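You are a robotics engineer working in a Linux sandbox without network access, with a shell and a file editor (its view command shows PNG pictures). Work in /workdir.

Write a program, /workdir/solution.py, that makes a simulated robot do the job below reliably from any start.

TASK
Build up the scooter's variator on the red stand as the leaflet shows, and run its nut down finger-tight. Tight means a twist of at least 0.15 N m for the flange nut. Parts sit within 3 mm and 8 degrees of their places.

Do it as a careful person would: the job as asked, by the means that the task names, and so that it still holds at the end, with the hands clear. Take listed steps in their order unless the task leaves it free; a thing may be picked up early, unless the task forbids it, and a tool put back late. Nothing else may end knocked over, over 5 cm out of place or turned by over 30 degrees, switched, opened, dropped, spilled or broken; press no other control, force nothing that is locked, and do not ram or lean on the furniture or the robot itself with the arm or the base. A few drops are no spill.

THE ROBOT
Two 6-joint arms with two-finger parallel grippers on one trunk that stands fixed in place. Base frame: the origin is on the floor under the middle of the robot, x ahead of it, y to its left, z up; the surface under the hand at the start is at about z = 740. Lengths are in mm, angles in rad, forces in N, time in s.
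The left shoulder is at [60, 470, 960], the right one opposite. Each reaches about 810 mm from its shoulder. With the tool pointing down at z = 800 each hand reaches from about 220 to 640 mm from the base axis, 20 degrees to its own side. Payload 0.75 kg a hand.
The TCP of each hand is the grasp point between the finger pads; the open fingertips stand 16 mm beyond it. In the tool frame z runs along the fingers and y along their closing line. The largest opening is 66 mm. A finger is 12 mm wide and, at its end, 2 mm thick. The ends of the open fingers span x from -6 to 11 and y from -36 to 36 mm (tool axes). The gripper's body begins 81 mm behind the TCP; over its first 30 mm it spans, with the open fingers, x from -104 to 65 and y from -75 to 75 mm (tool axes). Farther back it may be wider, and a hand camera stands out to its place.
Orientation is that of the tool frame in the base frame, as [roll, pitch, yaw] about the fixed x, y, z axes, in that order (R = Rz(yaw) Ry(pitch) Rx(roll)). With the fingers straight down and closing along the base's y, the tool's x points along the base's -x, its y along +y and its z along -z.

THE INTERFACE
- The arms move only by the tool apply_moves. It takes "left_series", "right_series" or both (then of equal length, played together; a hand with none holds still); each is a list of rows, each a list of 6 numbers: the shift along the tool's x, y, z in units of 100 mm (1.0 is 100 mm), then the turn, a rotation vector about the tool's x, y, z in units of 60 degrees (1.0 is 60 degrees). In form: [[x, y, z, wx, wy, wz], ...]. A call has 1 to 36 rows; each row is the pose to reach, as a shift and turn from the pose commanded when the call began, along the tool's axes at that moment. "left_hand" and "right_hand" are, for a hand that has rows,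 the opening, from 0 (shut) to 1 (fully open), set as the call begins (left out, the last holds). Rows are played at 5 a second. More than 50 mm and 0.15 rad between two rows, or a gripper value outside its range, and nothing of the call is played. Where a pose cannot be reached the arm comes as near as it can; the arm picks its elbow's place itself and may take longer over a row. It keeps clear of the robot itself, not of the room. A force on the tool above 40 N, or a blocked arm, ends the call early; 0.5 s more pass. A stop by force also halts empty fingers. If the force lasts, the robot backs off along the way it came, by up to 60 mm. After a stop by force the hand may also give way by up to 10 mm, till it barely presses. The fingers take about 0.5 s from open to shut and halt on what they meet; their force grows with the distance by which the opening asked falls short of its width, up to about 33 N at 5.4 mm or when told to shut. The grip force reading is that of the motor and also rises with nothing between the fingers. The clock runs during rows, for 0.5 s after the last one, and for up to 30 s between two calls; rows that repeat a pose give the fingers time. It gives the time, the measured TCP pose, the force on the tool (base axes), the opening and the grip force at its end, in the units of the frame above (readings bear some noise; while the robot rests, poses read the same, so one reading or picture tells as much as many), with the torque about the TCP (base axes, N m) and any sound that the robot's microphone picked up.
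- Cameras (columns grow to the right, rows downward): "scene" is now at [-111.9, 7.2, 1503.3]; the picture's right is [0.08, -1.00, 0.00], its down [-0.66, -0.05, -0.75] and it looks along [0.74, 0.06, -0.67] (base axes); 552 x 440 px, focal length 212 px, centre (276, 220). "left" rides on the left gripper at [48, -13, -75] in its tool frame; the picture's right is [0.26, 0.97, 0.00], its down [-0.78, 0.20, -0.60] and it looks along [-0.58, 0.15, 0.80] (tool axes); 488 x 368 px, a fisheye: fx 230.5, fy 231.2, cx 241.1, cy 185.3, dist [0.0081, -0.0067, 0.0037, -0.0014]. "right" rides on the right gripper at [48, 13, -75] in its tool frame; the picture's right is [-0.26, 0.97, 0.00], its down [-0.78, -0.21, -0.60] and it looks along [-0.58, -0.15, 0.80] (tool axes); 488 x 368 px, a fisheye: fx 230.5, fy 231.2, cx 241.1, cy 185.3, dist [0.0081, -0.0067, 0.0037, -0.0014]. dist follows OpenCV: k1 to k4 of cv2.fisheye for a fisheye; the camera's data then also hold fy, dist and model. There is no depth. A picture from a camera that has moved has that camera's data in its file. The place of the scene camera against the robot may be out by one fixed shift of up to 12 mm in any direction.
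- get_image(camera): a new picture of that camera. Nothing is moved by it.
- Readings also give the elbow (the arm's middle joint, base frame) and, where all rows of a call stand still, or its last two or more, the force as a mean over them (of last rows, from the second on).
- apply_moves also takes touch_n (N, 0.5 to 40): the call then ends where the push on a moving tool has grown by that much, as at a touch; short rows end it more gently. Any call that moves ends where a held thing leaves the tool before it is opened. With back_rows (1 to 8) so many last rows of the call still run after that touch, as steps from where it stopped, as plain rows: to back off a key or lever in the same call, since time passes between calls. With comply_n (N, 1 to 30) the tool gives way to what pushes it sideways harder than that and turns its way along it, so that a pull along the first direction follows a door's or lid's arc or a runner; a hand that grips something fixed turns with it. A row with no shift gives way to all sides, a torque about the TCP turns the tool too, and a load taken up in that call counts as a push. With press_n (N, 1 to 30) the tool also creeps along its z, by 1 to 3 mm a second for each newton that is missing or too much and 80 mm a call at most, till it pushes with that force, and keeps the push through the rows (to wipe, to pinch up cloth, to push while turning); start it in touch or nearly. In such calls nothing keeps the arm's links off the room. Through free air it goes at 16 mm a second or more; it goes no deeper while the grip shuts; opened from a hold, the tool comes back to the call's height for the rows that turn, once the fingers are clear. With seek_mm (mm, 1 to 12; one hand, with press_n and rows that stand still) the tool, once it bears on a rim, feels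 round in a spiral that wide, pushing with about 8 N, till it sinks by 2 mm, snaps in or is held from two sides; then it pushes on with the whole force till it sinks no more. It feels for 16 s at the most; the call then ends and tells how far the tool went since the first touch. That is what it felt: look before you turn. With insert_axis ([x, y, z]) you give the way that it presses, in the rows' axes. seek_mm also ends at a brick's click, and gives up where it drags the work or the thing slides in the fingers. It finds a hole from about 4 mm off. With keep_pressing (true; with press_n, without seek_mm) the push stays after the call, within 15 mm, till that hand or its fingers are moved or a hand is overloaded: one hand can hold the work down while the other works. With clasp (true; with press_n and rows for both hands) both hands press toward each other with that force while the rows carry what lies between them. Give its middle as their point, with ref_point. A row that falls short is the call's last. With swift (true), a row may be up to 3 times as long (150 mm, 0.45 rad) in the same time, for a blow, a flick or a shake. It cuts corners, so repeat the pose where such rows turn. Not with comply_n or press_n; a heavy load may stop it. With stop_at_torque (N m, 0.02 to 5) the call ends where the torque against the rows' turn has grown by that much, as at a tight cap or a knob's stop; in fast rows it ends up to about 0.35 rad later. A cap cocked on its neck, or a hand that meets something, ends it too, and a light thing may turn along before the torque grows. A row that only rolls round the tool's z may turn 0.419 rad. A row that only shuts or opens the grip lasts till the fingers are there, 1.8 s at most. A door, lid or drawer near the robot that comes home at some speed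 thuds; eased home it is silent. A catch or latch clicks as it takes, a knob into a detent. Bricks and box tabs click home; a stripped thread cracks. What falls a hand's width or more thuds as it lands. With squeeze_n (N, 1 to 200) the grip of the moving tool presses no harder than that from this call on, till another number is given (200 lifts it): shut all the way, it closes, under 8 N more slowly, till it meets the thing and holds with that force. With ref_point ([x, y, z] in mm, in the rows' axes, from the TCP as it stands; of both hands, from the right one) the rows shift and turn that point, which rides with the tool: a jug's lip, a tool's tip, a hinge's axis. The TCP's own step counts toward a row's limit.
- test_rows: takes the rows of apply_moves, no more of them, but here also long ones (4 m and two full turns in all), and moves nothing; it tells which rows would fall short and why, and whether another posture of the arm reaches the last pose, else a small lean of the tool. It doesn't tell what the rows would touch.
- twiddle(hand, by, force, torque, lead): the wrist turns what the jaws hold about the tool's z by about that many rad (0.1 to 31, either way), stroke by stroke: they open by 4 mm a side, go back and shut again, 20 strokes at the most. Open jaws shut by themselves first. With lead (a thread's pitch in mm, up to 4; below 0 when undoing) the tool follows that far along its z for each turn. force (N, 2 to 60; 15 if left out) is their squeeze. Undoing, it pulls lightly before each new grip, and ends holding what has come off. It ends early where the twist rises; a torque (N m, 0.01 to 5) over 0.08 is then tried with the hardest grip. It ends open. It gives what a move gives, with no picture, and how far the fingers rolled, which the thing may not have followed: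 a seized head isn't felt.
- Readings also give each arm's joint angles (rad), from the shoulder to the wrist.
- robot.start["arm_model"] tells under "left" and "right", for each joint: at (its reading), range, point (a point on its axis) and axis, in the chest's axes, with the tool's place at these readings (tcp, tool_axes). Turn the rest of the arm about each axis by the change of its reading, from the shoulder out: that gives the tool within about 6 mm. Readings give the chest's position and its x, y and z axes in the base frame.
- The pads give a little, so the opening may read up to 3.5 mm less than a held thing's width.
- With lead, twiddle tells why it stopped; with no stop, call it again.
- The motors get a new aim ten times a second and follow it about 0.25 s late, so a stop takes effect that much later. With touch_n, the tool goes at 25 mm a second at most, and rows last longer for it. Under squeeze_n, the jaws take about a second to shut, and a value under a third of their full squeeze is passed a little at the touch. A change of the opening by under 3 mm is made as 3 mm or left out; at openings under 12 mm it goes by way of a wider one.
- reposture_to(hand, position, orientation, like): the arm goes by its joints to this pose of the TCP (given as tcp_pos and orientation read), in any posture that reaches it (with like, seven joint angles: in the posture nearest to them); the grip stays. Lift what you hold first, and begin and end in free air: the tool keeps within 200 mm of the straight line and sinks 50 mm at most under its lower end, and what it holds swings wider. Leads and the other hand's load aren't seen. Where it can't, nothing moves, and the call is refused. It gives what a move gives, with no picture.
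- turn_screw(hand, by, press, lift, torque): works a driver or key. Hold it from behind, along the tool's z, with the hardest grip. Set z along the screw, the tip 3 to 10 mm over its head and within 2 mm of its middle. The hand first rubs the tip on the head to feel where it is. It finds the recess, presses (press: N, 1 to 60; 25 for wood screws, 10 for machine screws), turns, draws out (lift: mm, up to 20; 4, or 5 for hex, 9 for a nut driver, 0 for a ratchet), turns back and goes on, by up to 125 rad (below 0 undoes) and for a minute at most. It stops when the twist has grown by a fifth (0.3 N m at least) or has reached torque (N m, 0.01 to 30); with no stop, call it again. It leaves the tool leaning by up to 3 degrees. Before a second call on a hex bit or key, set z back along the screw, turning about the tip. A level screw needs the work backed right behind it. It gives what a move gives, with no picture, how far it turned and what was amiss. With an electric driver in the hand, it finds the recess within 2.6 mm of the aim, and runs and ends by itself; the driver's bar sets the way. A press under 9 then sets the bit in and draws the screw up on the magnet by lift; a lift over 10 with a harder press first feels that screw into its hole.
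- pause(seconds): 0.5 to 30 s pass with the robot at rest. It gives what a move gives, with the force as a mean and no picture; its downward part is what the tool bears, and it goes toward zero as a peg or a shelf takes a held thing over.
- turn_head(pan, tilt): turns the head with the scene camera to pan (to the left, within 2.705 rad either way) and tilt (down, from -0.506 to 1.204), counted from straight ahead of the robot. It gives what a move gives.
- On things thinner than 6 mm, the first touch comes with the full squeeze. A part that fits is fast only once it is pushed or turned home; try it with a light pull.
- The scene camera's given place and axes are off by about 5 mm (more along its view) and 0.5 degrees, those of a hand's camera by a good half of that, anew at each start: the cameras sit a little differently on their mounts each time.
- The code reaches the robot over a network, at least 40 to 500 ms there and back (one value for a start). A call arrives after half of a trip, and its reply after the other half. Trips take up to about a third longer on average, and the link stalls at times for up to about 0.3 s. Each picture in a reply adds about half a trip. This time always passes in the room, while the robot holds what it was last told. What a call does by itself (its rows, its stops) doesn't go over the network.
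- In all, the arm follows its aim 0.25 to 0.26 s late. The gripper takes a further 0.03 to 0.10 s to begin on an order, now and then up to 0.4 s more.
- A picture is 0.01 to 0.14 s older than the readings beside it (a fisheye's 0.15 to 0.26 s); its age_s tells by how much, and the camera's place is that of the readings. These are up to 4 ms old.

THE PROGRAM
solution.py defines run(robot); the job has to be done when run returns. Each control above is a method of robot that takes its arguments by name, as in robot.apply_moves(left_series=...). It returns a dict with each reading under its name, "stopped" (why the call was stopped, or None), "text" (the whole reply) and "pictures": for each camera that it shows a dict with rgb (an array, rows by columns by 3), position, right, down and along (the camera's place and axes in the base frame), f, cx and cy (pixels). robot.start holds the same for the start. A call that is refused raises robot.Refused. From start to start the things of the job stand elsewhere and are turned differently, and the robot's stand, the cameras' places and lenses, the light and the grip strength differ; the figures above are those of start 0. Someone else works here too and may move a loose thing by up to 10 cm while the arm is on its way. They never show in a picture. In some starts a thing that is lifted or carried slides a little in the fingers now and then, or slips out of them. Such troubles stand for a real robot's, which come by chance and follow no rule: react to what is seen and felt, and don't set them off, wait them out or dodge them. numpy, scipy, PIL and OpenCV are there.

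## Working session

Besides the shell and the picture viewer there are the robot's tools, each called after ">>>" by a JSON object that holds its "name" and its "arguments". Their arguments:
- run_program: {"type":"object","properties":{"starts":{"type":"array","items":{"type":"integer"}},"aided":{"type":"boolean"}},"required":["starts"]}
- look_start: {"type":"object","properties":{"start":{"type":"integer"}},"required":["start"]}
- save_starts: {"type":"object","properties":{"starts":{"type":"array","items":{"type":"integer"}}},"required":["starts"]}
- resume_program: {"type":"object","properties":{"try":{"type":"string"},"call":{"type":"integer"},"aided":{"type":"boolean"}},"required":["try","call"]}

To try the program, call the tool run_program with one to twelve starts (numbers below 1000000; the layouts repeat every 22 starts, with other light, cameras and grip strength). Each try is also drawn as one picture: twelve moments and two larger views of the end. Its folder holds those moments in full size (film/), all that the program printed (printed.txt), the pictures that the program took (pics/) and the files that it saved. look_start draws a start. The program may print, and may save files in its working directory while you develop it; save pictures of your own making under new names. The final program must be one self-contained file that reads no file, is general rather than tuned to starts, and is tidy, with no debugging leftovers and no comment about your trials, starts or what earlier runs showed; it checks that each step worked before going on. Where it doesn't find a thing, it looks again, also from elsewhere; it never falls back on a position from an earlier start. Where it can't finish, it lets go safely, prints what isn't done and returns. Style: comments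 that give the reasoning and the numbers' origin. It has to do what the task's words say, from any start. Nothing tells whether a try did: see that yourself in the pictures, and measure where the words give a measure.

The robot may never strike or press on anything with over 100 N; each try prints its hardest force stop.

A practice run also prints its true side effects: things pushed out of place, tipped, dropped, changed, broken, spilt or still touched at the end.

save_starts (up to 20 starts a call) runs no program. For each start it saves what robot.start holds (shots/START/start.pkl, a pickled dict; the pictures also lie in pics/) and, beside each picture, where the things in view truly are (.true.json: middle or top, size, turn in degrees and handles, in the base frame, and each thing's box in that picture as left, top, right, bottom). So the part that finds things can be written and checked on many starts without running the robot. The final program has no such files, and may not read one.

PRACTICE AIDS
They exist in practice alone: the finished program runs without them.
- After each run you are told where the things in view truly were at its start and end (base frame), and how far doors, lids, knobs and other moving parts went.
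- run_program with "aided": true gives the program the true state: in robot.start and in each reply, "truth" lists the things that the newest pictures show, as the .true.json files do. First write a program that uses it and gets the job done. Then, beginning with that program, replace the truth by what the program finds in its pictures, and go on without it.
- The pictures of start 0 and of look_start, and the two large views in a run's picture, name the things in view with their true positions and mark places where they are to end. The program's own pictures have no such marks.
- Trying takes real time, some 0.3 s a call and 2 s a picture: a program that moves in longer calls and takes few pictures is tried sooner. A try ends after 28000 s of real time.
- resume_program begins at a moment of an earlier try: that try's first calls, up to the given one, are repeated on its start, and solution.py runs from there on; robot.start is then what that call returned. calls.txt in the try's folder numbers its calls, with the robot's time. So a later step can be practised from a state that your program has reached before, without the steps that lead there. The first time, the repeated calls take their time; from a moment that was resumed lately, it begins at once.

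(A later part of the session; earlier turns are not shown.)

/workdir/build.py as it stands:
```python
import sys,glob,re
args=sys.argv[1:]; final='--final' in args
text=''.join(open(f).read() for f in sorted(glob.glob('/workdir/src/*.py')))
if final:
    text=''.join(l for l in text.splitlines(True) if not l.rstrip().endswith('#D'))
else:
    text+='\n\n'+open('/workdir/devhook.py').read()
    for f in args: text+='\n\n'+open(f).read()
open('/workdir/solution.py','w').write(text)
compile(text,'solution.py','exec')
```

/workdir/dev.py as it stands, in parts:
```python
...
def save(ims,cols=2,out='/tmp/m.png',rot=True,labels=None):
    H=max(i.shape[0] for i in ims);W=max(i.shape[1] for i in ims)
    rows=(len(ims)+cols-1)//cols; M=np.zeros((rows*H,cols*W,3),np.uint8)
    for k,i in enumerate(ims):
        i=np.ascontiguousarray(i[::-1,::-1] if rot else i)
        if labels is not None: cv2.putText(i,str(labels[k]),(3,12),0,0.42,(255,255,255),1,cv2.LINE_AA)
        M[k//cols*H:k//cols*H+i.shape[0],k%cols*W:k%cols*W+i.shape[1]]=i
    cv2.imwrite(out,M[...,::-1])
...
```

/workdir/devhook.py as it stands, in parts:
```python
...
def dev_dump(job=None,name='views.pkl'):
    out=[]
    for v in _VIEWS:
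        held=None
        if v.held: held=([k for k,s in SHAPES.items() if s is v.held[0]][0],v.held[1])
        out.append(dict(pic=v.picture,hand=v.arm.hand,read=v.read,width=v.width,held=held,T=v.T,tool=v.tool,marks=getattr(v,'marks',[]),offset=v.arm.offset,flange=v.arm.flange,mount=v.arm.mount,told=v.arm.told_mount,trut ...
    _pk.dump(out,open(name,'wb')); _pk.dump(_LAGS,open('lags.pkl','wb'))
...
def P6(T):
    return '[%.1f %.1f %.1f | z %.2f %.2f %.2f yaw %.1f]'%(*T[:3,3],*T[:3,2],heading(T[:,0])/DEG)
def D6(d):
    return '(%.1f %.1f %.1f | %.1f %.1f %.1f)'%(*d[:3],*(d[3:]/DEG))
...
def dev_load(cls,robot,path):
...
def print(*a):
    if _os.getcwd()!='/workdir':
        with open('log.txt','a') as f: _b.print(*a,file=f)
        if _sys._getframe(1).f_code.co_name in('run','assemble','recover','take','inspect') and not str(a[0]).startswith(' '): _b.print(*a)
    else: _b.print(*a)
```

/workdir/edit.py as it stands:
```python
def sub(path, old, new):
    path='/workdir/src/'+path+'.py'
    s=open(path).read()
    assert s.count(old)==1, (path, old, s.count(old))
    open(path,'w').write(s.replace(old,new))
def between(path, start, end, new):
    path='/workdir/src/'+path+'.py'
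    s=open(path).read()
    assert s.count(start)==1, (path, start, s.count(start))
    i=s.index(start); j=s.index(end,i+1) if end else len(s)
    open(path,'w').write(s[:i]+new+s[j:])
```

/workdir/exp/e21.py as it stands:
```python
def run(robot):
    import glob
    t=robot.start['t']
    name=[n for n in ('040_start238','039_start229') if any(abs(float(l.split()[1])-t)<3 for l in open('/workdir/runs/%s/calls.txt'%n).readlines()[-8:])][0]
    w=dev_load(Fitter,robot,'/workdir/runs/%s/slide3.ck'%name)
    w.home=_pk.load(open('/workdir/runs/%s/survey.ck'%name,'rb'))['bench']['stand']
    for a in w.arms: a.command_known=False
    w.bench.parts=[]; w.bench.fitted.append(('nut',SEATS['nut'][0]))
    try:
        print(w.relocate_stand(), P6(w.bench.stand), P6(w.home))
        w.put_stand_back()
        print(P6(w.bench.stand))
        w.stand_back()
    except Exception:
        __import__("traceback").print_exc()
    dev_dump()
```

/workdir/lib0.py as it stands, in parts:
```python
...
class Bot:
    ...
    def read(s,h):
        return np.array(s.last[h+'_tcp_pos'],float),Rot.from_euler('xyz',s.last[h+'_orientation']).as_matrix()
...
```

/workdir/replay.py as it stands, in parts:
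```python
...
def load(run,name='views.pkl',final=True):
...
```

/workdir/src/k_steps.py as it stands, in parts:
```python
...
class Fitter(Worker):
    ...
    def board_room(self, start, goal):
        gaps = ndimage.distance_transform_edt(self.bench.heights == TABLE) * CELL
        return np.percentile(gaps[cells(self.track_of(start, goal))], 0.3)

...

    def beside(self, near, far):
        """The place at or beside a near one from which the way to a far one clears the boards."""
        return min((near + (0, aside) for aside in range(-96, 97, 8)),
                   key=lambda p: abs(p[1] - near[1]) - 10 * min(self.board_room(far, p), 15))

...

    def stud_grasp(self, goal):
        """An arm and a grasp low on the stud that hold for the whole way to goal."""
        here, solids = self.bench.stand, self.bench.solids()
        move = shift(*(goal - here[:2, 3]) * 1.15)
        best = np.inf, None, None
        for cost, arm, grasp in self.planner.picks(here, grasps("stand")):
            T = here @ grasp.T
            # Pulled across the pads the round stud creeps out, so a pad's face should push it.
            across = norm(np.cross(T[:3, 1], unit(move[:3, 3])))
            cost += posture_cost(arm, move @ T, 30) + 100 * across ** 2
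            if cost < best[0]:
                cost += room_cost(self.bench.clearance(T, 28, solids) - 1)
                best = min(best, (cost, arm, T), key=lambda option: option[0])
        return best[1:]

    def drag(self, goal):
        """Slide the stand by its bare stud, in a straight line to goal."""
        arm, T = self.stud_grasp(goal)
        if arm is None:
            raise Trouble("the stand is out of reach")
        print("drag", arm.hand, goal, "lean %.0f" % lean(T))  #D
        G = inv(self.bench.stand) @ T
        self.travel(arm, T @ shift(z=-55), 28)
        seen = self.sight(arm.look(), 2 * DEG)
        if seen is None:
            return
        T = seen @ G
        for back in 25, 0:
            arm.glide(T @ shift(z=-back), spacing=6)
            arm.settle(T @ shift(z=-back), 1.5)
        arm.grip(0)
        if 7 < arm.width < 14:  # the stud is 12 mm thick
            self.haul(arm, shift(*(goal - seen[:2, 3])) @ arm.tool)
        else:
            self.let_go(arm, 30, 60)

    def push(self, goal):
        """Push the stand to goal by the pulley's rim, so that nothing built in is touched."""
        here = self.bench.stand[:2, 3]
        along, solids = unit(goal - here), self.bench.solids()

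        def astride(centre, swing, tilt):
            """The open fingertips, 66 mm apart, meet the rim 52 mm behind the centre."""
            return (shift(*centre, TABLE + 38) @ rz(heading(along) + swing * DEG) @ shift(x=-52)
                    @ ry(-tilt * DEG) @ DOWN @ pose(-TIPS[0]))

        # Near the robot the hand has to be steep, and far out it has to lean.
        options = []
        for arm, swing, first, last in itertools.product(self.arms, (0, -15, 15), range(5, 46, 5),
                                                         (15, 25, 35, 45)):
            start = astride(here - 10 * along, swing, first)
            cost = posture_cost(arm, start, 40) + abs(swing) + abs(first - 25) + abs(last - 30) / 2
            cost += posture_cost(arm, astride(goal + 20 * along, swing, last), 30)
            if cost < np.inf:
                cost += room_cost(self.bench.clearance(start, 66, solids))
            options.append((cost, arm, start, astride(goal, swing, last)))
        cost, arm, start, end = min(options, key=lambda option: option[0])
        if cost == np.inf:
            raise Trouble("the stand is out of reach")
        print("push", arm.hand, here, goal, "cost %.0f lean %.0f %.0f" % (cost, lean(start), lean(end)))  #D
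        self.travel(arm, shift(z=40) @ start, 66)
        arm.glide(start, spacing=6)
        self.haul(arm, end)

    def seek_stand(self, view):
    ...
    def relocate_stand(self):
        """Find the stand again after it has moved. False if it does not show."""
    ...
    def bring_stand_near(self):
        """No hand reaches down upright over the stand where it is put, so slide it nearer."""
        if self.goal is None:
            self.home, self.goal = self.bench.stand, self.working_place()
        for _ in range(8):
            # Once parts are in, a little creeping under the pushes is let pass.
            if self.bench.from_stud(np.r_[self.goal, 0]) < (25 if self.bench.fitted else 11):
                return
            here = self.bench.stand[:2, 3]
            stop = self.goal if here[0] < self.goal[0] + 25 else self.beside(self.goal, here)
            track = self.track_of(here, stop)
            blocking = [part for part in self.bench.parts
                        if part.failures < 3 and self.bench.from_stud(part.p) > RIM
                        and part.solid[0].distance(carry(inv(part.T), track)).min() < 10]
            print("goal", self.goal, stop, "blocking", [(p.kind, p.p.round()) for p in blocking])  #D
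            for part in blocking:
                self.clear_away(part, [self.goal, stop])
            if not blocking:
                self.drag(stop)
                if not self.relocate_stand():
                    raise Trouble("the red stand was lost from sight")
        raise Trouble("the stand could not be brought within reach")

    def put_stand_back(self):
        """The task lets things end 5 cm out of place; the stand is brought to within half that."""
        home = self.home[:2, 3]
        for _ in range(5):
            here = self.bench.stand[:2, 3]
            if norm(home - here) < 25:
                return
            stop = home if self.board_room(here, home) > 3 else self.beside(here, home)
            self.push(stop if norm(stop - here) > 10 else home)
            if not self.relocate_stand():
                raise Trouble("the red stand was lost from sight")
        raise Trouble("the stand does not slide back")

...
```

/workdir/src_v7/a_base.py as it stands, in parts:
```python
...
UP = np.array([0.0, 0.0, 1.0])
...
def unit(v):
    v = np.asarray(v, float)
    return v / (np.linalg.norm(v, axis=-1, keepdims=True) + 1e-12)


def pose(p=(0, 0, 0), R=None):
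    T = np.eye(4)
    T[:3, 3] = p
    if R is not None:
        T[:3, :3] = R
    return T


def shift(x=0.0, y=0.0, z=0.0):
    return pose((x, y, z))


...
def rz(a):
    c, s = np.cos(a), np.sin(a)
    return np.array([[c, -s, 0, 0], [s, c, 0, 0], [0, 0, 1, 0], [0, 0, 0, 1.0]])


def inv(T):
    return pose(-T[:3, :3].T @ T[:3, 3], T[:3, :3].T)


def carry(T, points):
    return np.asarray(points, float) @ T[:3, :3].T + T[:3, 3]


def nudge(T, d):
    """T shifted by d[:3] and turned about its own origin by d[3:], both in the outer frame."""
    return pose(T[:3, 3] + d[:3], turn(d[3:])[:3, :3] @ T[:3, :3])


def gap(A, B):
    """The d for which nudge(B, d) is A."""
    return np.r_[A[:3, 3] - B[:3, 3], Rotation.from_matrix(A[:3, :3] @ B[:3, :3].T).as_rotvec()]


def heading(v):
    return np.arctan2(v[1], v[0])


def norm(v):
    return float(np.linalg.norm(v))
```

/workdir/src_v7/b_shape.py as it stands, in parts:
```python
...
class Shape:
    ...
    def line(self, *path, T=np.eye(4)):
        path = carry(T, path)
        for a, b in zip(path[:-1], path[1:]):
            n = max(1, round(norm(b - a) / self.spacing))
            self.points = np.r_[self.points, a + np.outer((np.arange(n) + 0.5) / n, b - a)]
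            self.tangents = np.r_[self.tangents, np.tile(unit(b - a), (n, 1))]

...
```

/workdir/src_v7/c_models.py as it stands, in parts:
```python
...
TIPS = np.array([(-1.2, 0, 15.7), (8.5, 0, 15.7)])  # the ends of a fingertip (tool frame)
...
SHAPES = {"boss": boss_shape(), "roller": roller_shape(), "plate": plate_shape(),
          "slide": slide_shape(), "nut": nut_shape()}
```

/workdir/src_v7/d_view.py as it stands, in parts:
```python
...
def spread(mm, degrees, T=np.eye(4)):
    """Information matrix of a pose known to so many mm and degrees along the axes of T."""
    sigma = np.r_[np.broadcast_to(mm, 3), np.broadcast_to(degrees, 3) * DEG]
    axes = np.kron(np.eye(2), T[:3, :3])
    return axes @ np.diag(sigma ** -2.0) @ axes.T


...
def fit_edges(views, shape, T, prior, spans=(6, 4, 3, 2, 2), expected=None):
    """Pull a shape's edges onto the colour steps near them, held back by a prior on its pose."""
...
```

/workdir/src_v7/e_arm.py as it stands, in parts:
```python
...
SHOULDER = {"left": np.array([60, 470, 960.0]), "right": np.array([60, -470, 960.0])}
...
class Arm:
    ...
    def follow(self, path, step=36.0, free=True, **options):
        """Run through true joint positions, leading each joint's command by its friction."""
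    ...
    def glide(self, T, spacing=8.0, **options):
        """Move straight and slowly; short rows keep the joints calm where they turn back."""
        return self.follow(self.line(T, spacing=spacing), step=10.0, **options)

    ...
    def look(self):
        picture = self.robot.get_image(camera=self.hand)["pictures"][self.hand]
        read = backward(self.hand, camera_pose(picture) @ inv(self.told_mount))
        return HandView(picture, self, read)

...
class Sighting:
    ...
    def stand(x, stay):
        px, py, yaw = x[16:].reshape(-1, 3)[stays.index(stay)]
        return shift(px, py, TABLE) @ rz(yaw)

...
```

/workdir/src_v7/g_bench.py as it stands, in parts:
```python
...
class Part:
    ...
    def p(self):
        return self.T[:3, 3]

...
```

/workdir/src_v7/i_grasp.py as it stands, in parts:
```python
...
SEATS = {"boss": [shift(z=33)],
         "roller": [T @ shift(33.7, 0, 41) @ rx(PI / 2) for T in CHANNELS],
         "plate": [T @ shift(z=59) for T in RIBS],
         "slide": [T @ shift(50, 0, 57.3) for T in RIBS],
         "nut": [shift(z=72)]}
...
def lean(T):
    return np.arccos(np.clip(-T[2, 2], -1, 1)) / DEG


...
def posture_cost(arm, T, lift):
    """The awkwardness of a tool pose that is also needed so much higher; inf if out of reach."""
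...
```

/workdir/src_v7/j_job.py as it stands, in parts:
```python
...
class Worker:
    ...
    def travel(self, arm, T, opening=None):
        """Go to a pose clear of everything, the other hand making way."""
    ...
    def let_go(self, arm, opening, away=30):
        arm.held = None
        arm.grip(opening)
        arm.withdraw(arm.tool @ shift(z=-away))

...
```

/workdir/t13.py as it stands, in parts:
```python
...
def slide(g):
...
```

```bash
cd /workdir && cut -c1-200 runs/042_start238/log.txt | head -60
```

```text
  stand in 0 right 0.84 205 (-0.0 0.0 -0.0 | 0.0 0.0 0.0)
calibrated [-1.4  0.5 -0.7  2.4  0.8  3.9 -0.2  0.3  0.1 -0.   0.1 -1.7  2.3 -0.3 -0.7  0.1] rms 0.89 13
True [337.6 17.3 740.0 | z 0.00 0.00 1.00 yaw -121.2] [585.6 29.3 740.0 | z 0.00 0.00 1.00 yaw -125.0]
push left [337.6  17.3] [585.6  29.3] cost 24 lean 15 35
free 20 [-5.2 11.3  0.4] (-0.7 -1.4 -0.3 | -0.2 0.3 0.1)
free 40 [-5.6 11.4  0.9] (-0.7 -0.7 -0.2 | -0.1 0.0 -0.1)
free 60 [-5.  10.7  1.3] (-0.3 0.2 -1.1 | 0.2 0.3 0.0)
free 80 [-7.  12.9 -0.5] (-0.5 -0.6 -1.3 | 0.1 0.2 -0.2)
free 100 [-7.7 13.2 -0.2] (-0.9 -0.6 -1.1 | -0.2 0.3 0.0)
free 120 [-8.7 13.3  0.5] (-0.6 0.5 -0.6 | -0.0 0.2 -0.1)
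push 10 [-7.  13.   3.8] 15.2 (-1.9 -0.9 -1.0 | -0.3 0.2 0.3) [-0.28, 0.07, 0.12] 66.0
push 20 [-15.2  18.    3.7] 23.8 (-11.6 -1.5 -2.4 | 0.2 1.1 0.6) [-0.23, -0.05, 0.3] 66.0
push 30 [-23.   25.1   8.9] 35.2 (-20.8 -2.1 -3.5 | 0.4 1.9 1.2) [0.02, -0.1, 0.49] 66.0
push 40 [-24.8  20.2   7.3] 32.8 (-26.5 -4.2 -5.3 | -0.0 2.3 1.1) [0.14, 0.18, 0.75] 66.0
push 50 [-24.3  15.1   6.9] 29.4 (-29.8 -5.4 -6.0 | -0.1 2.3 1.0) [0.37, 0.42, 0.83] 66.0
push 60 [-20.2   5.9   7.7] 22.4 (-28.8 -8.5 -5.7 | -0.2 2.2 0.2) [0.52, 0.47, 0.58] 66.0
push 70 [-26.6  18.4   6.4] 33.0 (-30.4 -9.9 -5.3 | -0.1 2.4 -0.3) [-0.18, 0.26, 0.27] 66.0
push 80 [-27.1  16.8   8.6] 33.0 (-31.0 -11.6 -4.6 | -0.4 2.2 -0.8) [0.1, 0.22, 0.26] 66.0
push 90 [-23.3   9.4   7.2] 26.1 (-30.8 -12.6 -4.3 | -0.5 2.3 -1.3) [0.19, 0.49, 0.25] 66.0
push 100 [-26.6  14.    5.6] 30.6 (-31.6 -13.9 -4.2 | -0.5 2.2 -1.4) [0.01, 0.16, 0.05] 66.0
push 110 [-31.3  17.5   9.8] 37.2 (-35.8 -15.0 -4.4 | -0.4 2.6 -1.4) [0.2, 0.3, 0.27] 66.0
push 120 [-28.4  12.2   7.8] 31.9 (-34.3 -16.4 -4.4 | -0.4 2.4 -1.7) [0.27, 0.27, 0.18] 66.0
push 130 [-29.5  15.4   8.9] 34.4 (-35.2 -17.1 -4.4 | -0.4 2.3 -1.9) [0.1, 0.21, 0.1] 66.0
push 140 [-23.6   4.6   7. ] 25.0 (-34.6 -18.3 -4.6 | -0.2 2.2 -2.1) [0.41, 0.52, 0.21] 66.0
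push 150 [-29.5  11.5   8.2] 32.7 (-36.5 -19.0 -4.8 | -0.4 2.5 -2.1) [0.31, 0.45, 0.2] 66.0
push 160 [-26.1  11.8   5. ] 29.1 (-34.2 -19.6 -6.0 | -0.5 1.9 -2.3) [0.25, 0.42, 0.26] 66.0
push 170 [-27.7  11.3   6.1] 30.5 (-32.0 -19.4 -5.4 | -0.3 2.1 -2.3) [0.21, 0.25, 0.06] 66.0
push 180 [-26.8  14.6   4.8] 30.9 (-31.4 -20.0 -5.6 | -0.5 2.0 -2.4) [-0.29, 0.31, -0.02] 66.0
push 190 [-26.1  11.7   3.4] 28.8 (-29.9 -20.4 -6.4 | -0.1 1.9 -2.6) [-0.01, 0.17, -0.11] 66.0
  stand in 1 left 0.83 218 (0.3 -0.1 -0.2 | -0.1 -0.4 -0.1)
calibrated [-1.4  0.5 -0.7  2.4  0.8  3.9 -0.2  0.2  0.1  0.   0.1 -1.7  2.3 -0.3 -0.7  0.1] rms 0.88 14
True [491.2 3.6 740.0 | z 0.00 0.00 1.00 yaw -126.3]
```

```bash
cd /workdir && cat > /tmp/ed.py <<'EOF'
exec(open('/workdir/edit.py').read())
between('k_steps','''    def beside(self, near, far):''','''    def stud_grasp(self, goal):''','''    def beside(self, near, far, room):
        """The place at or beside a near one from which the way to a far one clears the boards."""
        return min((near + (0, aside) for aside in range(-96, 97, 8)),
                   key=lambda p: abs(p[1] - near[1]) - 10 * min(self.board_room(far, p), room))

    def haul(self, arm, end, pace, lift):
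        """Move the tool and the stand straight to end, pace mm a row and aiming lift mm high."""
        start = arm.tool
        way = gap(end, start)
        length, along = norm(way[:3]), unit(way[:3])
        # The stand takes some 13 N to slide. The arm gives under that, most of all round its
        # shoulder, so the aim runs ahead by a lead that is corrected after each leg.
        outward = unit((start[:3, 3] - SHOULDER[arm.hand]) * [1, 1, 0])
        lead, last = 22 * along - 14 * (along @ outward) * outward + lift * UP, start
        for gone in [*np.arange(15, length - 10, 6 * pace), length]:
            due = nudge(start, way * gone / length)
            arm.follow(arm.line(pose(lead) @ due, last, spacing=pace), free=False)
            behind = (due - arm.tool)[:3, 3] * [1, 1, 0]
            print("  drag behind", behind, arm.reply[arm.hand + "_wrist_force"], "%.0f" % norm(arm.reply[arm.hand + "_wrist_force"]), D6(gap(arm.tool, due)))  #D
            if arm.reply["stopped"] or norm(behind) > 22 or arm.width < 7:  # blocked, or lost
                break
            lead, last = lead + 0.7 * behind, pose(lead) @ due
        arm.command_known = False  # anchoring the command anew takes the strain off the arm
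        self.bench.stand = pose((arm.tool - start)[:3, 3] * [1, 1, 0]) @ self.bench.stand
        self.let_go(arm, max(arm.width, 30), 60)

''')
sub('k_steps','''self.haul(arm, shift(*(goal - seen[:2, 3])) @ arm.tool)''','''self.haul(arm, shift(*(goal - seen[:2, 3])) @ arm.tool, 6, 2)''')
sub('k_steps','''        self.haul(arm, end)
''','''        # Aimed level, the giving arm would bear down on the stand and come near the 40 N stop.
        self.haul(arm, end, 2.5, 14)
''')
sub('k_steps','TABLE + 38) @ rz(heading(along)','TABLE + 32) @ rz(heading(along)')
sub('k_steps','self.travel(arm, shift(z=40) @ start, 66)','self.travel(arm, shift(z=45) @ start, 66)')
sub('k_steps','posture_cost(arm, start, 40)','posture_cost(arm, start, 45)')
sub('k_steps','self.beside(self.goal, here)','self.beside(self.goal, here, 15)')
sub('k_steps','''            stop = home if self.board_room(here, home) > 3 else self.beside(here, home)
''','''            stop = self.beside(here, home, 22)
            print("room", self.board_room(here, home), self.board_room(stop, home))  #D
''')
EOF
python3 /tmp/ed.py; python3 build.py exp/e21.py
```

```text
(no output)
```

>>> {"name": "resume_program", "arguments": {"try": "040_start238", "call": 520}}

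```text
start 238: the program ran to its end; ended at 1236 s after 42 calls; force stops 0; side effects: none; picture: runs/043_start238/film.png
truly, at the start (base frame, mm): variator pulley middle [591.0, 33.0, 781.0], turned -124.0 degrees; steel boss middle [398.0, 225.0, 751.0], turned 88.0 degrees; ramp plate middle [510.0, -150.0, 763.0], turned -90.0 degrees; roller weight middle [460.0, 220.0, 759.0], turned -89.0 degrees; roller weight middle [494.0, -269.0, 759.0], turned 128.0 degrees; roller weight middle [543.0, 232.0, 759.0], turned -77.0 degrees; roller weight middle [531.0, -286.0, 759.0], turned 176.0 degrees; roller weight middle [448.0, 296.0, 759.0], turned 25.0 degrees; roller weight middle [444.0, -287.0, 759.0], turned -100.0 degrees; slide piece middle [446.0, 121.0, 749.0], turned 30.0 degrees; slide piece middle [536.0, 324.0, 758.0], turned 72.0 degrees; slide piece middle [475.0, 343.0, 758.0], turned 80.0 degrees; flange nut middle [422.0, -187.0, 752.0], turned 95.0 degrees; parts board middle [540.0, 265.0, 748.0], turned -90.0 degrees; parts board middle [540.0, -185.0, 748.0], turned -90.0 degrees; duster middle [509.0, 507.0, 759.0], its own corners [[434.0, 565.0, 769.0], [487.0, 512.0, 741.0], [467.0, 449.0, 741.0], [581.0, 580.0, 741.0]], 28% lying open
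truly, at the end (base frame, mm): variator pulley middle [591.0, 30.0, 781.0], turned -124.0 degrees; ramp plate middle [591.0, 30.0, 799.0], turned -125.0 degrees; slide piece middle [570.0, 74.0, 797.0], turned 115.0 degrees; slide piece middle [640.0, 26.0, 797.0], turned -5.0 degrees; slide piece middle [563.0, -10.0, 797.0], turned -124.0 degrees; flange nut middle [591.0, 30.0, 812.0], turned 100.0 degrees; duster middle [509.0, 507.0, 759.0], its own corners [[434.0, 565.0, 769.0], [487.0, 512.0, 741.0], [467.0, 449.0, 741.0], [581.0, 580.0, 741.0]], 28% lying open; parts board middle [540.0, 265.0, 748.0], turned -90.0 degrees; parts board middle [540.0, -185.0, 748.0], turned -90.0 degrees
True [337.6 17.3 740.0 | z 0.00 0.00 1.00 yaw -121.2] [585.6 29.3 740.0 | z 0.00 0.00 1.00 yaw -125.0]
[587.0 27.1 740.0 | z 0.00 0.00 1.00 yaw -125.0]
```

```bash
cd /workdir && cut -c1-200 runs/043_start238/log.txt | head -60
```

```text
  stand in 0 right 0.84 205 (-0.0 0.0 -0.0 | 0.0 0.0 0.0)
calibrated [-1.4  0.5 -0.7  2.4  0.8  3.9 -0.2  0.3  0.1 -0.   0.1 -1.7  2.3 -0.3 -0.7  0.1] rms 0.89 13
True [337.6 17.3 740.0 | z 0.00 0.00 1.00 yaw -121.2] [585.6 29.3 740.0 | z 0.00 0.00 1.00 yaw -125.0]
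room 9.0 19.820999999999998
push right [337.6  17.3] [337.6  49.3] cost 6 lean 25 25
  drag behind [ 1.3  2.8 -0. ] [-12.1, -27.6, 4.9] 31 (-1.3 -2.8 5.9 | -2.1 0.5 -0.2)
  drag behind [-1.8  0.7 -0. ] [-10.9, -29.1, 6.0] 32 (1.8 -0.7 6.3 | -2.1 0.3 0.0)
  drag behind [-2.6  2.1 -0. ] [-9.4, -30.8, 7.3] 33 (2.6 -2.1 6.9 | -2.1 0.5 -0.1)
  stand in 1 right 0.77 200 (0.0 0.1 -0.0 | 0.1 -0.1 -0.5)
calibrated [-1.3  0.5 -0.7  2.4  0.8  3.9 -0.2  0.3  0.1  0.   0.  -1.7  2.2 -0.3 -0.8  0.1] rms 0.89 14
room 21.0 24.0
push left [341.4  45.5] [585.6  29.3] cost 17 lean 20 35
  drag behind [ 2.3 -2.5 -0. ] [-19.5, 7.2, -2.6] 21 (-2.3 2.5 6.3 | 0.4 1.8 -0.4)
  drag behind [ 4.9  0.9 -0. ] [-26.3, 18.8, 9.4] 34 (-4.9 -0.9 8.2 | 0.4 2.0 0.0)
  drag behind [ 3.4  4.  -0. ] [-26.4, 15.4, 9.4] 32 (-3.4 -4.0 7.9 | 0.0 2.2 -0.4)
  drag behind [-0.1  4.5 -0. ] [-26.1, 14.1, 4.9] 30 (0.1 -4.5 8.6 | -0.0 1.9 -1.2)
  drag behind [-0.5  3.  -0. ] [-25.8, 11.8, 7.0] 29 (0.5 -3.0 9.9 | -0.2 1.5 -1.7)
  drag behind [ 4.4  2.4 -0. ] [-28.7, 12.5, 7.4] 32 (-4.4 -2.4 9.5 | -0.1 1.8 -2.0)
  drag behind [-0.5  2.1 -0. ] [-26.1, 11.2, 5.1] 29 (0.5 -2.1 9.4 | -0.0 1.7 -2.0)
  drag behind [ 0.2  1.9 -0. ] [-28.7, 12.3, 6.9] 32 (-0.2 -1.9 9.1 | -0.0 1.8 -1.9)
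  drag behind [-0.5  0.7 -0. ] [-26.3, 9.8, 6.7] 29 (0.5 -0.7 9.0 | -0.0 1.7 -2.2)
  drag behind [-1.2  0.6 -0. ] [-26.3, 11.1, 6.9] 29 (1.2 -0.6 8.3 | -0.1 1.8 -2.1)
  drag behind [ 0.5  0.7 -0. ] [-28.5, 14.1, 8.0] 33 (-0.5 -0.7 8.4 | -0.2 2.0 -1.9)
  drag behind [ 1.5  0.7 -0. ] [-30.0, 12.6, 6.7] 33 (-1.5 -0.7 8.1 | 0.0 1.9 -1.9)
  drag behind [-1.  1. -0.] [-23.6, 4.9, 6.2] 25 (1.0 -1.0 7.5 | 0.0 2.1 -1.9)
  drag behind [ 0.2  0.6 -0. ] [-25.1, 9.4, 4.8] 27 (-0.2 -0.6 6.2 | 0.1 1.8 -2.0)
  drag behind [-0.9  0.4 -0. ] [-30.5, 13.8, 3.9] 34 (0.9 -0.4 5.2 | 0.2 1.9 -2.3)
  drag behind [-0.3  0.2 -0. ] [-30.1, 13.4, 6.4] 34 (0.3 -0.2 5.6 | 0.3 1.8 -2.2)
  drag behind [-1.1  0.3 -0. ] [-33.0, 15.7, 5.1] 37 (1.1 -0.3 5.2 | 0.2 2.2 -2.1)
  stand in 2 left 0.83 240 (0.1 -0.0 -0.0 | -0.0 -0.1 0.1)
calibrated [-1.3  0.5 -0.7  2.4  0.8  3.9 -0.2  0.2  0.1  0.   0.  -1.7  2.2 -0.3 -0.8  0.1] rms 0.87 15
[587.0 27.1 740.0 | z 0.00 0.00 1.00 yaw -125.0]
```

```bash
cd /workdir && cat > exp/e22.py <<'EOF'
def run(robot):
    name='040_start238'
    w=dev_load(Fitter,robot,'/workdir/runs/%s/slide3.ck'%name)
    w.home=_pk.load(open('/workdir/runs/%s/survey.ck'%name,'rb'))['bench']['stand']
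    for a in w.arms: a.command_known=False
    w.bench.parts=[]; w.bench.fitted.append(('nut',SEATS['nut'][0]))
    def haul(arm,end,pace,lift):
        start = shift(z=-3)@arm.tool; arm.glide(start)
        way = gap(end, start)
        length, along = norm(way[:3]), unit(way[:3])
        outward = unit((start[:3, 3] - SHOULDER[arm.hand]) * [1, 1, 0])
        lead, last = 22 * along - 14 * (along @ outward) * outward, start
        for i,gone in enumerate([*np.arange(15, length - 10, 6 * pace), length]):
            z=[0,0,0,0,4,8,12,16,20,20,20,20,14,8,8,8,8,8,8,8][i]
            due = nudge(start, way * gone / length)
            arm.follow(arm.line(pose(lead+z*UP) @ due, last, spacing=pace), free=False)
            behind = (due - arm.tool)[:3, 3] * [1, 1, 0]
            print("  z",z, arm.reply[arm.hand + "_wrist_force"], "%.0f" % norm(arm.reply[arm.hand + "_wrist_force"]), D6(gap(arm.tool, due)),'lean %.0f'%lean(arm.tool),lead,arm.reply[arm.hand + "_torque"])
            if i in (3,10): arm.look()
            if arm.reply["stopped"] or norm(behind) > 22: break
            lead, last = lead + 0.7 * behind, pose(lead+z*UP) @ due
        arm.command_known=False
        w.bench.stand = pose((arm.tool - start)[:3, 3] * [1, 1, 0]) @ w.bench.stand
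        w.let_go(arm,66,60)
    try:
        print(w.relocate_stand(), P6(w.bench.stand), P6(w.home))
        w.push(w.bench.stand[:2,3]+(0,32)); w.relocate_stand()
        w.haul=haul
        w.push(w.home[:2,3])
        print(w.relocate_stand(),P6(w.bench.stand))
    except Exception:
        __import__("traceback").print_exc()
    dev_dump()
EOF
python3 build.py exp/e22.py
```

```text
(no output)
```

>>> {"name": "resume_program", "arguments": {"try": "040_start238", "call": 520}}

```text
start 238: the program ran to its end; ended at 1184 s after 25 calls; force stops 1, the hardest at 40 N; side effects: none; picture: runs/044_start238/film.png
truly, at the start (base frame, mm): variator pulley middle [591.0, 33.0, 781.0], turned -124.0 degrees; steel boss middle [398.0, 225.0, 751.0], turned 88.0 degrees; ramp plate middle [510.0, -150.0, 763.0], turned -90.0 degrees; roller weight middle [460.0, 220.0, 759.0], turned -89.0 degrees; roller weight middle [494.0, -269.0, 759.0], turned 128.0 degrees; roller weight middle [543.0, 232.0, 759.0], turned -77.0 degrees; roller weight middle [531.0, -286.0, 759.0], turned 176.0 degrees; roller weight middle [448.0, 296.0, 759.0], turned 25.0 degrees; roller weight middle [444.0, -287.0, 759.0], turned -100.0 degrees; slide piece middle [446.0, 121.0, 749.0], turned 30.0 degrees; slide piece middle [536.0, 324.0, 758.0], turned 72.0 degrees; slide piece middle [475.0, 343.0, 758.0], turned 80.0 degrees; flange nut middle [422.0, -187.0, 752.0], turned 95.0 degrees; parts board middle [540.0, 265.0, 748.0], turned -90.0 degrees; parts board middle [540.0, -185.0, 748.0], turned -90.0 degrees; duster middle [509.0, 507.0, 759.0], its own corners [[434.0, 565.0, 769.0], [487.0, 512.0, 741.0], [467.0, 449.0, 741.0], [581.0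, 580.0, 741.0]], 28% lying open
truly, at the end (base frame, mm): variator pulley middle [349.0, 46.0, 781.0], turned -121.0 degrees; ramp plate middle [348.0, 46.0, 799.0], turned -122.0 degrees; slide piece middle [325.0, 89.0, 797.0], turned 118.0 degrees; slide piece middle [397.0, 45.0, 797.0], turned -2.0 degrees; slide piece middle [322.0, 4.0, 797.0], turned -121.0 degrees; flange nut middle [349.0, 46.0, 812.0], turned 104.0 degrees; parts board middle [540.0, 265.0, 748.0], turned -90.0 degrees; parts board middle [540.0, -185.0, 748.0], turned -90.0 degrees; leaflet middle [815.0, 93.0, 873.0], turned -92.0 degrees
True [337.6 17.0 740.0 | z 0.00 0.00 1.00 yaw -120.7] [585.6 29.3 740.0 | z 0.00 0.00 1.00 yaw -125.0]
True [344.3 45.5 740.0 | z 0.00 0.00 1.00 yaw -121.1]
```

```bash
cd /workdir && cut -c1-200 runs/044_start238/log.txt | head -60; ls runs/044_start238/pics | tail
```

```text
  stand in 0 right 0.87 207 (0.0 -0.0 0.0 | -0.0 -0.1 -0.1)
calibrated [-1.4  0.5 -0.7  2.4  0.8  3.9 -0.2  0.3  0.1 -0.   0.1 -1.8  2.4 -0.2 -0.5  0. ] rms 0.92 13
True [337.6 17.0 740.0 | z 0.00 0.00 1.00 yaw -120.7] [585.6 29.3 740.0 | z 0.00 0.00 1.00 yaw -125.0]
push right [337.6  17. ] [337.6  49. ] cost 6 lean 25 25
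  drag behind [ 1.   2.4 -0. ] [-12.2, -27.5, 4.8] 30 (-1.0 -2.4 6.0 | -2.1 0.5 -0.3)
  drag behind [-1.3  1.3 -0. ] [-10.7, -30.4, 7.7] 33 (1.3 -1.3 7.2 | -1.9 0.4 -0.1)
  drag behind [-2.3  2.9 -0. ] [-11.1, -33.6, 8.3] 36 (2.3 -2.9 6.8 | -2.3 0.4 -0.4)
  stand in 1 right 0.86 190 (0.0 -0.0 -0.0 | -0.1 -0.1 -0.1)
calibrated [-1.4  0.5 -0.7  2.4  0.8  3.9 -0.2  0.3  0.2 -0.   0.1 -1.8  2.3 -0.2 -0.6  0. ] rms 0.92 14
push left [341.2  44.2] [585.6  29.3] cost 17 lean 20 35
  z 0 [-28.6, 22.4, 14.0] 39 (-4.4 1.8 -2.5 | 0.2 1.8 0.9) lean 19 [18.8  5.   0.1] [0.04, 0.04, 0.41]
left arm stopped: stopped in row 3 (left hand): the force on the tool passed its limit at 40 N (the readings are from after the stop); the commanded pose is now the measured one
  z 0 [2.4, -5.6, 0.7] 6 (-17.7 1.7 -3.6 | 0.2 2.7 0.9) lean 19 [21.9  3.7  0.1] [0.25, 0.05, 0.1]
  stand in 2 left 0.85 202 (-0.1 -0.1 -0.0 | -0.2 0.2 -0.4)
calibrated [-1.4  0.5 -0.7  2.4  0.8  3.9 -0.2  0.2  0.2 -0.   0.1 -1.8  2.3 -0.2 -0.6  0. ] rms 0.93 15
True [344.3 45.5 740.0 | z 0.00 0.00 1.00 yaw -121.1]
578_right.json
578_right.png
588_right.json
588_right.png
601_left.json
601_left.png
```

```bash
cd /workdir && sed -i 's/z=\[0,0,0,0,4,8,12,16,20,20,20,20,14,8,8,8,8,8,8,8\]/z=[8,12,12,12,15,18,21,24,24,24,24,21,18,18,18,18,18,18,18,18]/' exp/e22.py && python3 build.py exp/e22.py
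```

```text
(no output)
```

>>> {"name": "resume_program", "arguments": {"try": "040_start238", "call": 520}}

```text
start 238: the program ran to its end; ended at 1224 s after 42 calls; force stops 0; side effects: none; picture: runs/045_start238/film.png
truly, at the start (base frame, mm): variator pulley middle [591.0, 33.0, 781.0], turned -124.0 degrees; steel boss middle [398.0, 225.0, 751.0], turned 88.0 degrees; ramp plate middle [510.0, -150.0, 763.0], turned -90.0 degrees; roller weight middle [460.0, 220.0, 759.0], turned -89.0 degrees; roller weight middle [494.0, -269.0, 759.0], turned 128.0 degrees; roller weight middle [543.0, 232.0, 759.0], turned -77.0 degrees; roller weight middle [531.0, -286.0, 759.0], turned 176.0 degrees; roller weight middle [448.0, 296.0, 759.0], turned 25.0 degrees; roller weight middle [444.0, -287.0, 759.0], turned -100.0 degrees; slide piece middle [446.0, 121.0, 749.0], turned 30.0 degrees; slide piece middle [536.0, 324.0, 758.0], turned 72.0 degrees; slide piece middle [475.0, 343.0, 758.0], turned 80.0 degrees; flange nut middle [422.0, -187.0, 752.0], turned 95.0 degrees; parts board middle [540.0, 265.0, 748.0], turned -90.0 degrees; parts board middle [540.0, -185.0, 748.0], turned -90.0 degrees; duster middle [509.0, 507.0, 759.0], its own corners [[434.0, 565.0, 769.0], [487.0, 512.0, 741.0], [467.0, 449.0, 741.0], [581.0, 580.0, 741.0]], 28% lying open
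truly, at the end (base frame, mm): variator pulley middle [592.0, 31.0, 781.0], turned -124.0 degrees; ramp plate middle [592.0, 31.0, 799.0], turned -126.0 degrees; slide piece middle [571.0, 75.0, 797.0], turned 114.0 degrees; slide piece middle [640.0, 27.0, 797.0], turned -6.0 degrees; slide piece middle [563.0, -10.0, 797.0], turned -124.0 degrees; flange nut middle [592.0, 31.0, 812.0], turned 100.0 degrees; leaflet middle [815.0, 93.0, 873.0], turned -92.0 degrees; parts board middle [540.0, 265.0, 748.0], turned -90.0 degrees; parts board middle [540.0, -185.0, 748.0], turned -90.0 degrees
True [337.6 17.3 740.0 | z 0.00 0.00 1.00 yaw -121.2] [585.6 29.3 740.0 | z 0.00 0.00 1.00 yaw -125.0]
True [588.5 26.2 740.0 | z 0.00 0.00 1.00 yaw -125.3]
```

```bash
cd /workdir && cut -c1-200 runs/045_start238/log.txt | tail -n +9 | head -60; ls runs/045_start238/pics | tail
```

```text
calibrated [-1.4  0.5 -0.7  2.4  0.8  3.9 -0.2  0.3  0.1  0.   0.1 -1.6  2.3 -0.3 -0.7  0.1] rms 0.9 14
push left [341.3  46. ] [585.6  29.3] cost 17 lean 20 35
  z 8 [-24.6, 16.5, 9.1] 31 (-4.2 1.4 2.4 | 0.2 1.6 0.9) lean 19 [18.8  4.9 -0.1] [0.0, 0.1, 0.47]
  z 12 [-23.0, 14.5, 4.0] 27 (-1.9 -0.0 4.2 | 0.7 2.0 -0.4) lean 20 [21.7  3.9 -0.1] [-0.02, 0.19, 0.14]
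  z 12 [-24.1, 15.2, 6.6] 29 (-1.2 -2.9 5.5 | 0.3 2.2 -0.6) lean 20 [23.   3.9 -0.1] [0.12, 0.32, 0.23]
  z 12 [-26.3, 13.7, 9.5] 31 (-3.6 -3.4 6.6 | 0.1 2.0 -1.1) lean 21 [23.9  6.  -0.1] [0.04, 0.45, 0.22]
  z 15 [-22.6, 7.0, 4.4] 24 (-1.5 -2.9 7.3 | 0.1 2.1 -1.7) lean 22 [26.4  8.4 -0.1] [0.36, 0.28, 0.1]
  z 18 [-25.1, 13.2, 2.5] 28 (1.3 -1.2 10.5 | 0.1 1.9 -2.0) lean 23 [27.4 10.4 -0.1] [-0.55, 0.08, -0.35]
  z 21 [-25.2, 10.9, 4.2] 28 (0.0 -0.7 12.7 | 0.2 2.0 -1.8) lean 24 [26.5 11.3 -0.1] [0.16, 0.2, 0.1]
  z 24 [-23.6, 11.7, 3.1] 27 (1.7 0.0 16.0 | 0.4 2.1 -1.8) lean 25 [26.5 11.8 -0.1] [-0.02, 0.36, -0.12]
  z 24 [-27.8, 16.2, 5.7] 33 (0.7 -1.3 17.1 | -0.1 2.0 -1.4) lean 26 [25.2 11.8 -0.1] [-0.21, 0.11, -0.02]
  z 24 [-27.7, 10.8, 4.3] 30 (-1.4 -1.3 17.4 | 0.1 1.9 -1.6) lean 27 [24.7 12.7 -0.1] [0.2, 0.19, -0.03]
  z 24 [-29.2, 11.9, 6.6] 32 (-2.6 -2.2 17.2 | 0.0 2.0 -1.7) lean 28 [25.7 13.6 -0.1] [0.2, 0.13, 0.16]
  z 21 [-24.5, 6.5, 7.7] 26 (0.7 -3.3 16.5 | -0.2 1.9 -1.7) lean 29 [27.6 15.1 -0.1] [0.28, 0.32, 0.21]
  z 18 [-27.6, 14.9, 5.6] 32 (-1.1 -2.8 13.8 | -0.2 1.9 -2.3) lean 30 [27.  17.4 -0.1] [-0.17, -0.08, -0.15]
  z 18 [-31.1, 12.4, 6.7] 34 (-2.6 -1.9 10.9 | 0.1 2.0 -2.3) lean 30 [27.8 19.4 -0.1] [-0.16, 0.14, -0.31]
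  z 18 [-31.1, 14.6, 4.5] 35 (0.9 -1.0 10.1 | 0.1 2.0 -2.3) lean 31 [29.6 20.7 -0.1] [-0.28, -0.03, -0.34]
  z 18 [-31.8, 15.0, 5.1] 36 (1.5 0.1 9.4 | 0.2 2.0 -2.4) lean 32 [29.  21.4 -0.1] [-0.16, 0.1, -0.34]
  z 18 [-30.5, 14.1, 4.5] 34 (1.3 0.3 9.5 | -0.0 1.7 -2.3) lean 33 [27.9 21.3 -0.1] [-0.25, 0.14, -0.23]
  stand in 4 left 0.80 256 (0.0 0.0 -0.0 | 0.1 -0.0 0.1)
calibrated [-1.4  0.5 -0.8  2.4  0.8  3.9 -0.2  0.3  0.1  0.   0.  -1.6  2.3 -0.3 -0.7  0.1] rms 0.9 15
True [588.5 26.2 740.0 | z 0.00 0.00 1.00 yaw -125.3]
578_right.json
578_right.png
588_right.json
588_right.png
599_left.json
599_left.png
607_left.json
607_left.png
618_left.json
618_left.png
```

```bash
cd /workdir && python3 -c "
from PIL import Image
a=[Image.open('runs/045_start238/pics/%s_left.png'%n).resize((732,552)) for n in (599,607)]
m=Image.new('RGB',(1464,552)); [m.paste(x,(732*i,0)) for i,x in enumerate(a)]; m.save('/tmp/m.png')"
```

```text
(no output)
```

View /tmp/m.png

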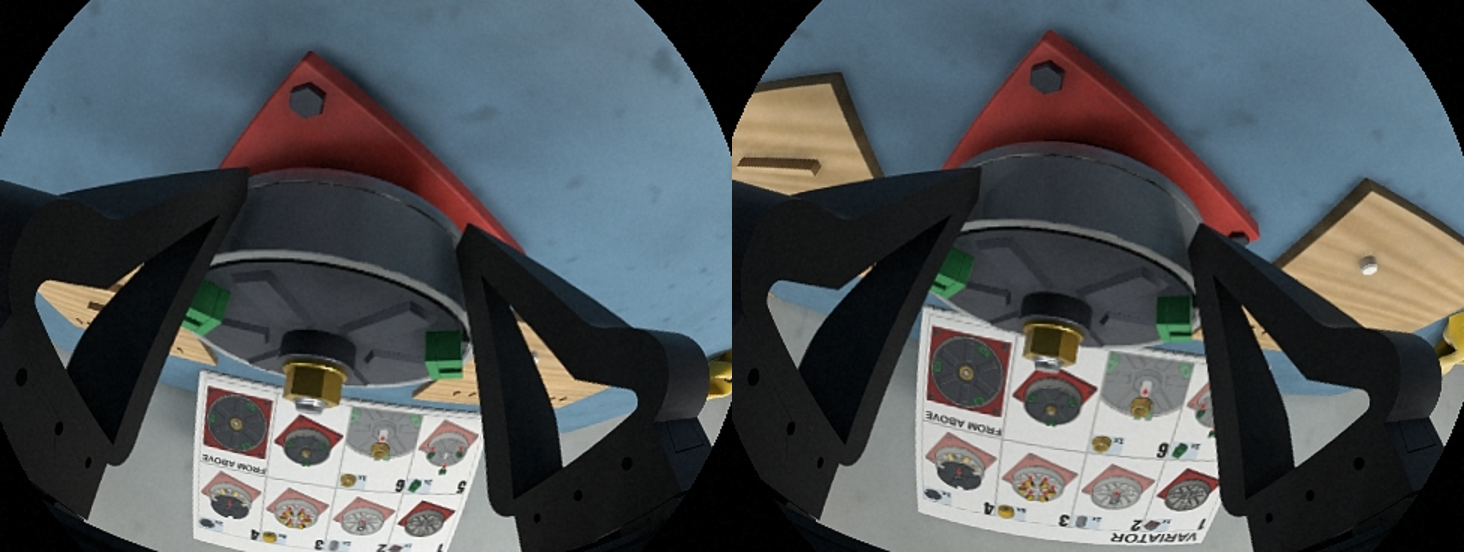

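```bash
cd /workdir && cat replay.py | head -40; cat > t63.py <<'EOF'
from replay import *
arms,V=load('045_start238')
for v in V[2:4]:
    T0=S.shift(*(S.carry(v.tool,S.TIPS[0])[:2]+(52,-3)),740)@S.rz(-123*S.DEG)
    fitted=[(S.SHAPES['plate'],T0@S.SEATS['plate'][0])]
    best=None
    for dz in (0,5,10):
      for dx in (-5,0,5):
        T=S.shift(dx,0,dz)@T0
        import copy; b=copy.copy(v); b.screens=v.screens+[(S.SHAPES['plate'],T@S.SEATS['plate'][0])]
        f=S.fit_edges([b],S.STAND,T,S.spread(8,4),(12,8,6,4,3,2,2))
        if best is None or f.agree>best.agree: best=f
    print('%.2f'%best.agree,best.count,S.P6(best.T),'tip in stand',S.carry(S.inv(best.T)@v.tool,S.TIPS[0]),'tip read',S.carry(v.tool,S.TIPS[0]))
EOF
python3 t63.py
```

```text
exec(open('/workdir/dev.py').read())
class FakeArm:
    def __init__(s,hand): s.hand=hand; s.mat=None; s.side=1 if hand=='left' else -1
    at=Arm.at
def load(run,name='views.pkl',final=True):
    D=pickle.load(open(f'/workdir/runs/{run}/{name}','rb'))
    arms={h:FakeArm(h) for h in HANDS}; V=[]
    _VIEWS.clear()
    for d in D:
        a=arms[d['hand']]; a.offset=d['offset'].copy(); a.flange=d.get('flange',np.zeros(2)); a.mount=d['mount']; a.told_mount=d['told']; a.width=d['width']
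        a.held=(SHAPES[d['held'][0]],d['held'][1]) if d['held'] else None
        v=HandView(d['pic'],a,d['read']); v.marks=d['marks']; v.T0=d['T']; v.truth=d.get('truth'); v.call=d.get('call'); V.append(v)
    return arms,V
def show_masks(c):
    im=(c.view.rgb*0.5).astype(np.uint8)
    for k,col in ('yellow',(255,255,0)),('green',(0,255,0)),('grey',(255,255,255)),('red',(255,0,0)): im[c.masks[k]]=col
    return im
def marks(v,scale=2,box=None,gain=1.0):
    return overlay(v,[((STAND if k=='stand' else SHAPES[k]),v.T@T) for k,T,_ in v.marks],scale,box,gain)
def gallery(V,idx=None,r=55,scale=3,cols=6,out='/tmp/m.png',plain=False,gain=1.0,skip=('stand',)):
    ims=[];lab=[]
    for v in V:
        if idx is not None and v.index not in idx: continue
        m=[x for x in v.marks if x[0] not in skip]
        if not m: continue
        c=v.pixel((v.T@m[0][1])[:3,3])
        if plain: ims.append(overlay(v,[],scale,(c,r),gain)); lab.append(v.index)
        ims.append(marks(v,scale,(c,r),gain)); lab.append('%d %s'%(v.index,m[0][2]))
    if out: save(ims,cols=cols,labels=lab,out=out)
    return ims,labTraceback (most recent call last):
  File "/workdir/t63.py", line 4, in <module>
    T0=S.shift(*(S.carry(v.tool,S.TIPS[0])[:2]+(52,-3)),740)@S.rz(-123*S.DEG)
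       ^
NameError: name 'S' is not defined
```

```bash
cd /workdir && sed -i 's/S\.//g' t63.py && python3 t63.py
```

```text
0.84 256 [388.4 36.9 738.6 | z 0.02 0.00 1.00 yaw -123.8] tip in stand [ 25.95 -47.52  37.71] tip read [335.08  41.83 777.14]
0.83 295 [495.9 31.2 738.6 | z 0.01 -0.00 1.00 yaw -124.2] tip in stand [ 26.01 -47.64  49.27] tip read [442.58  36.25 788.61]
```

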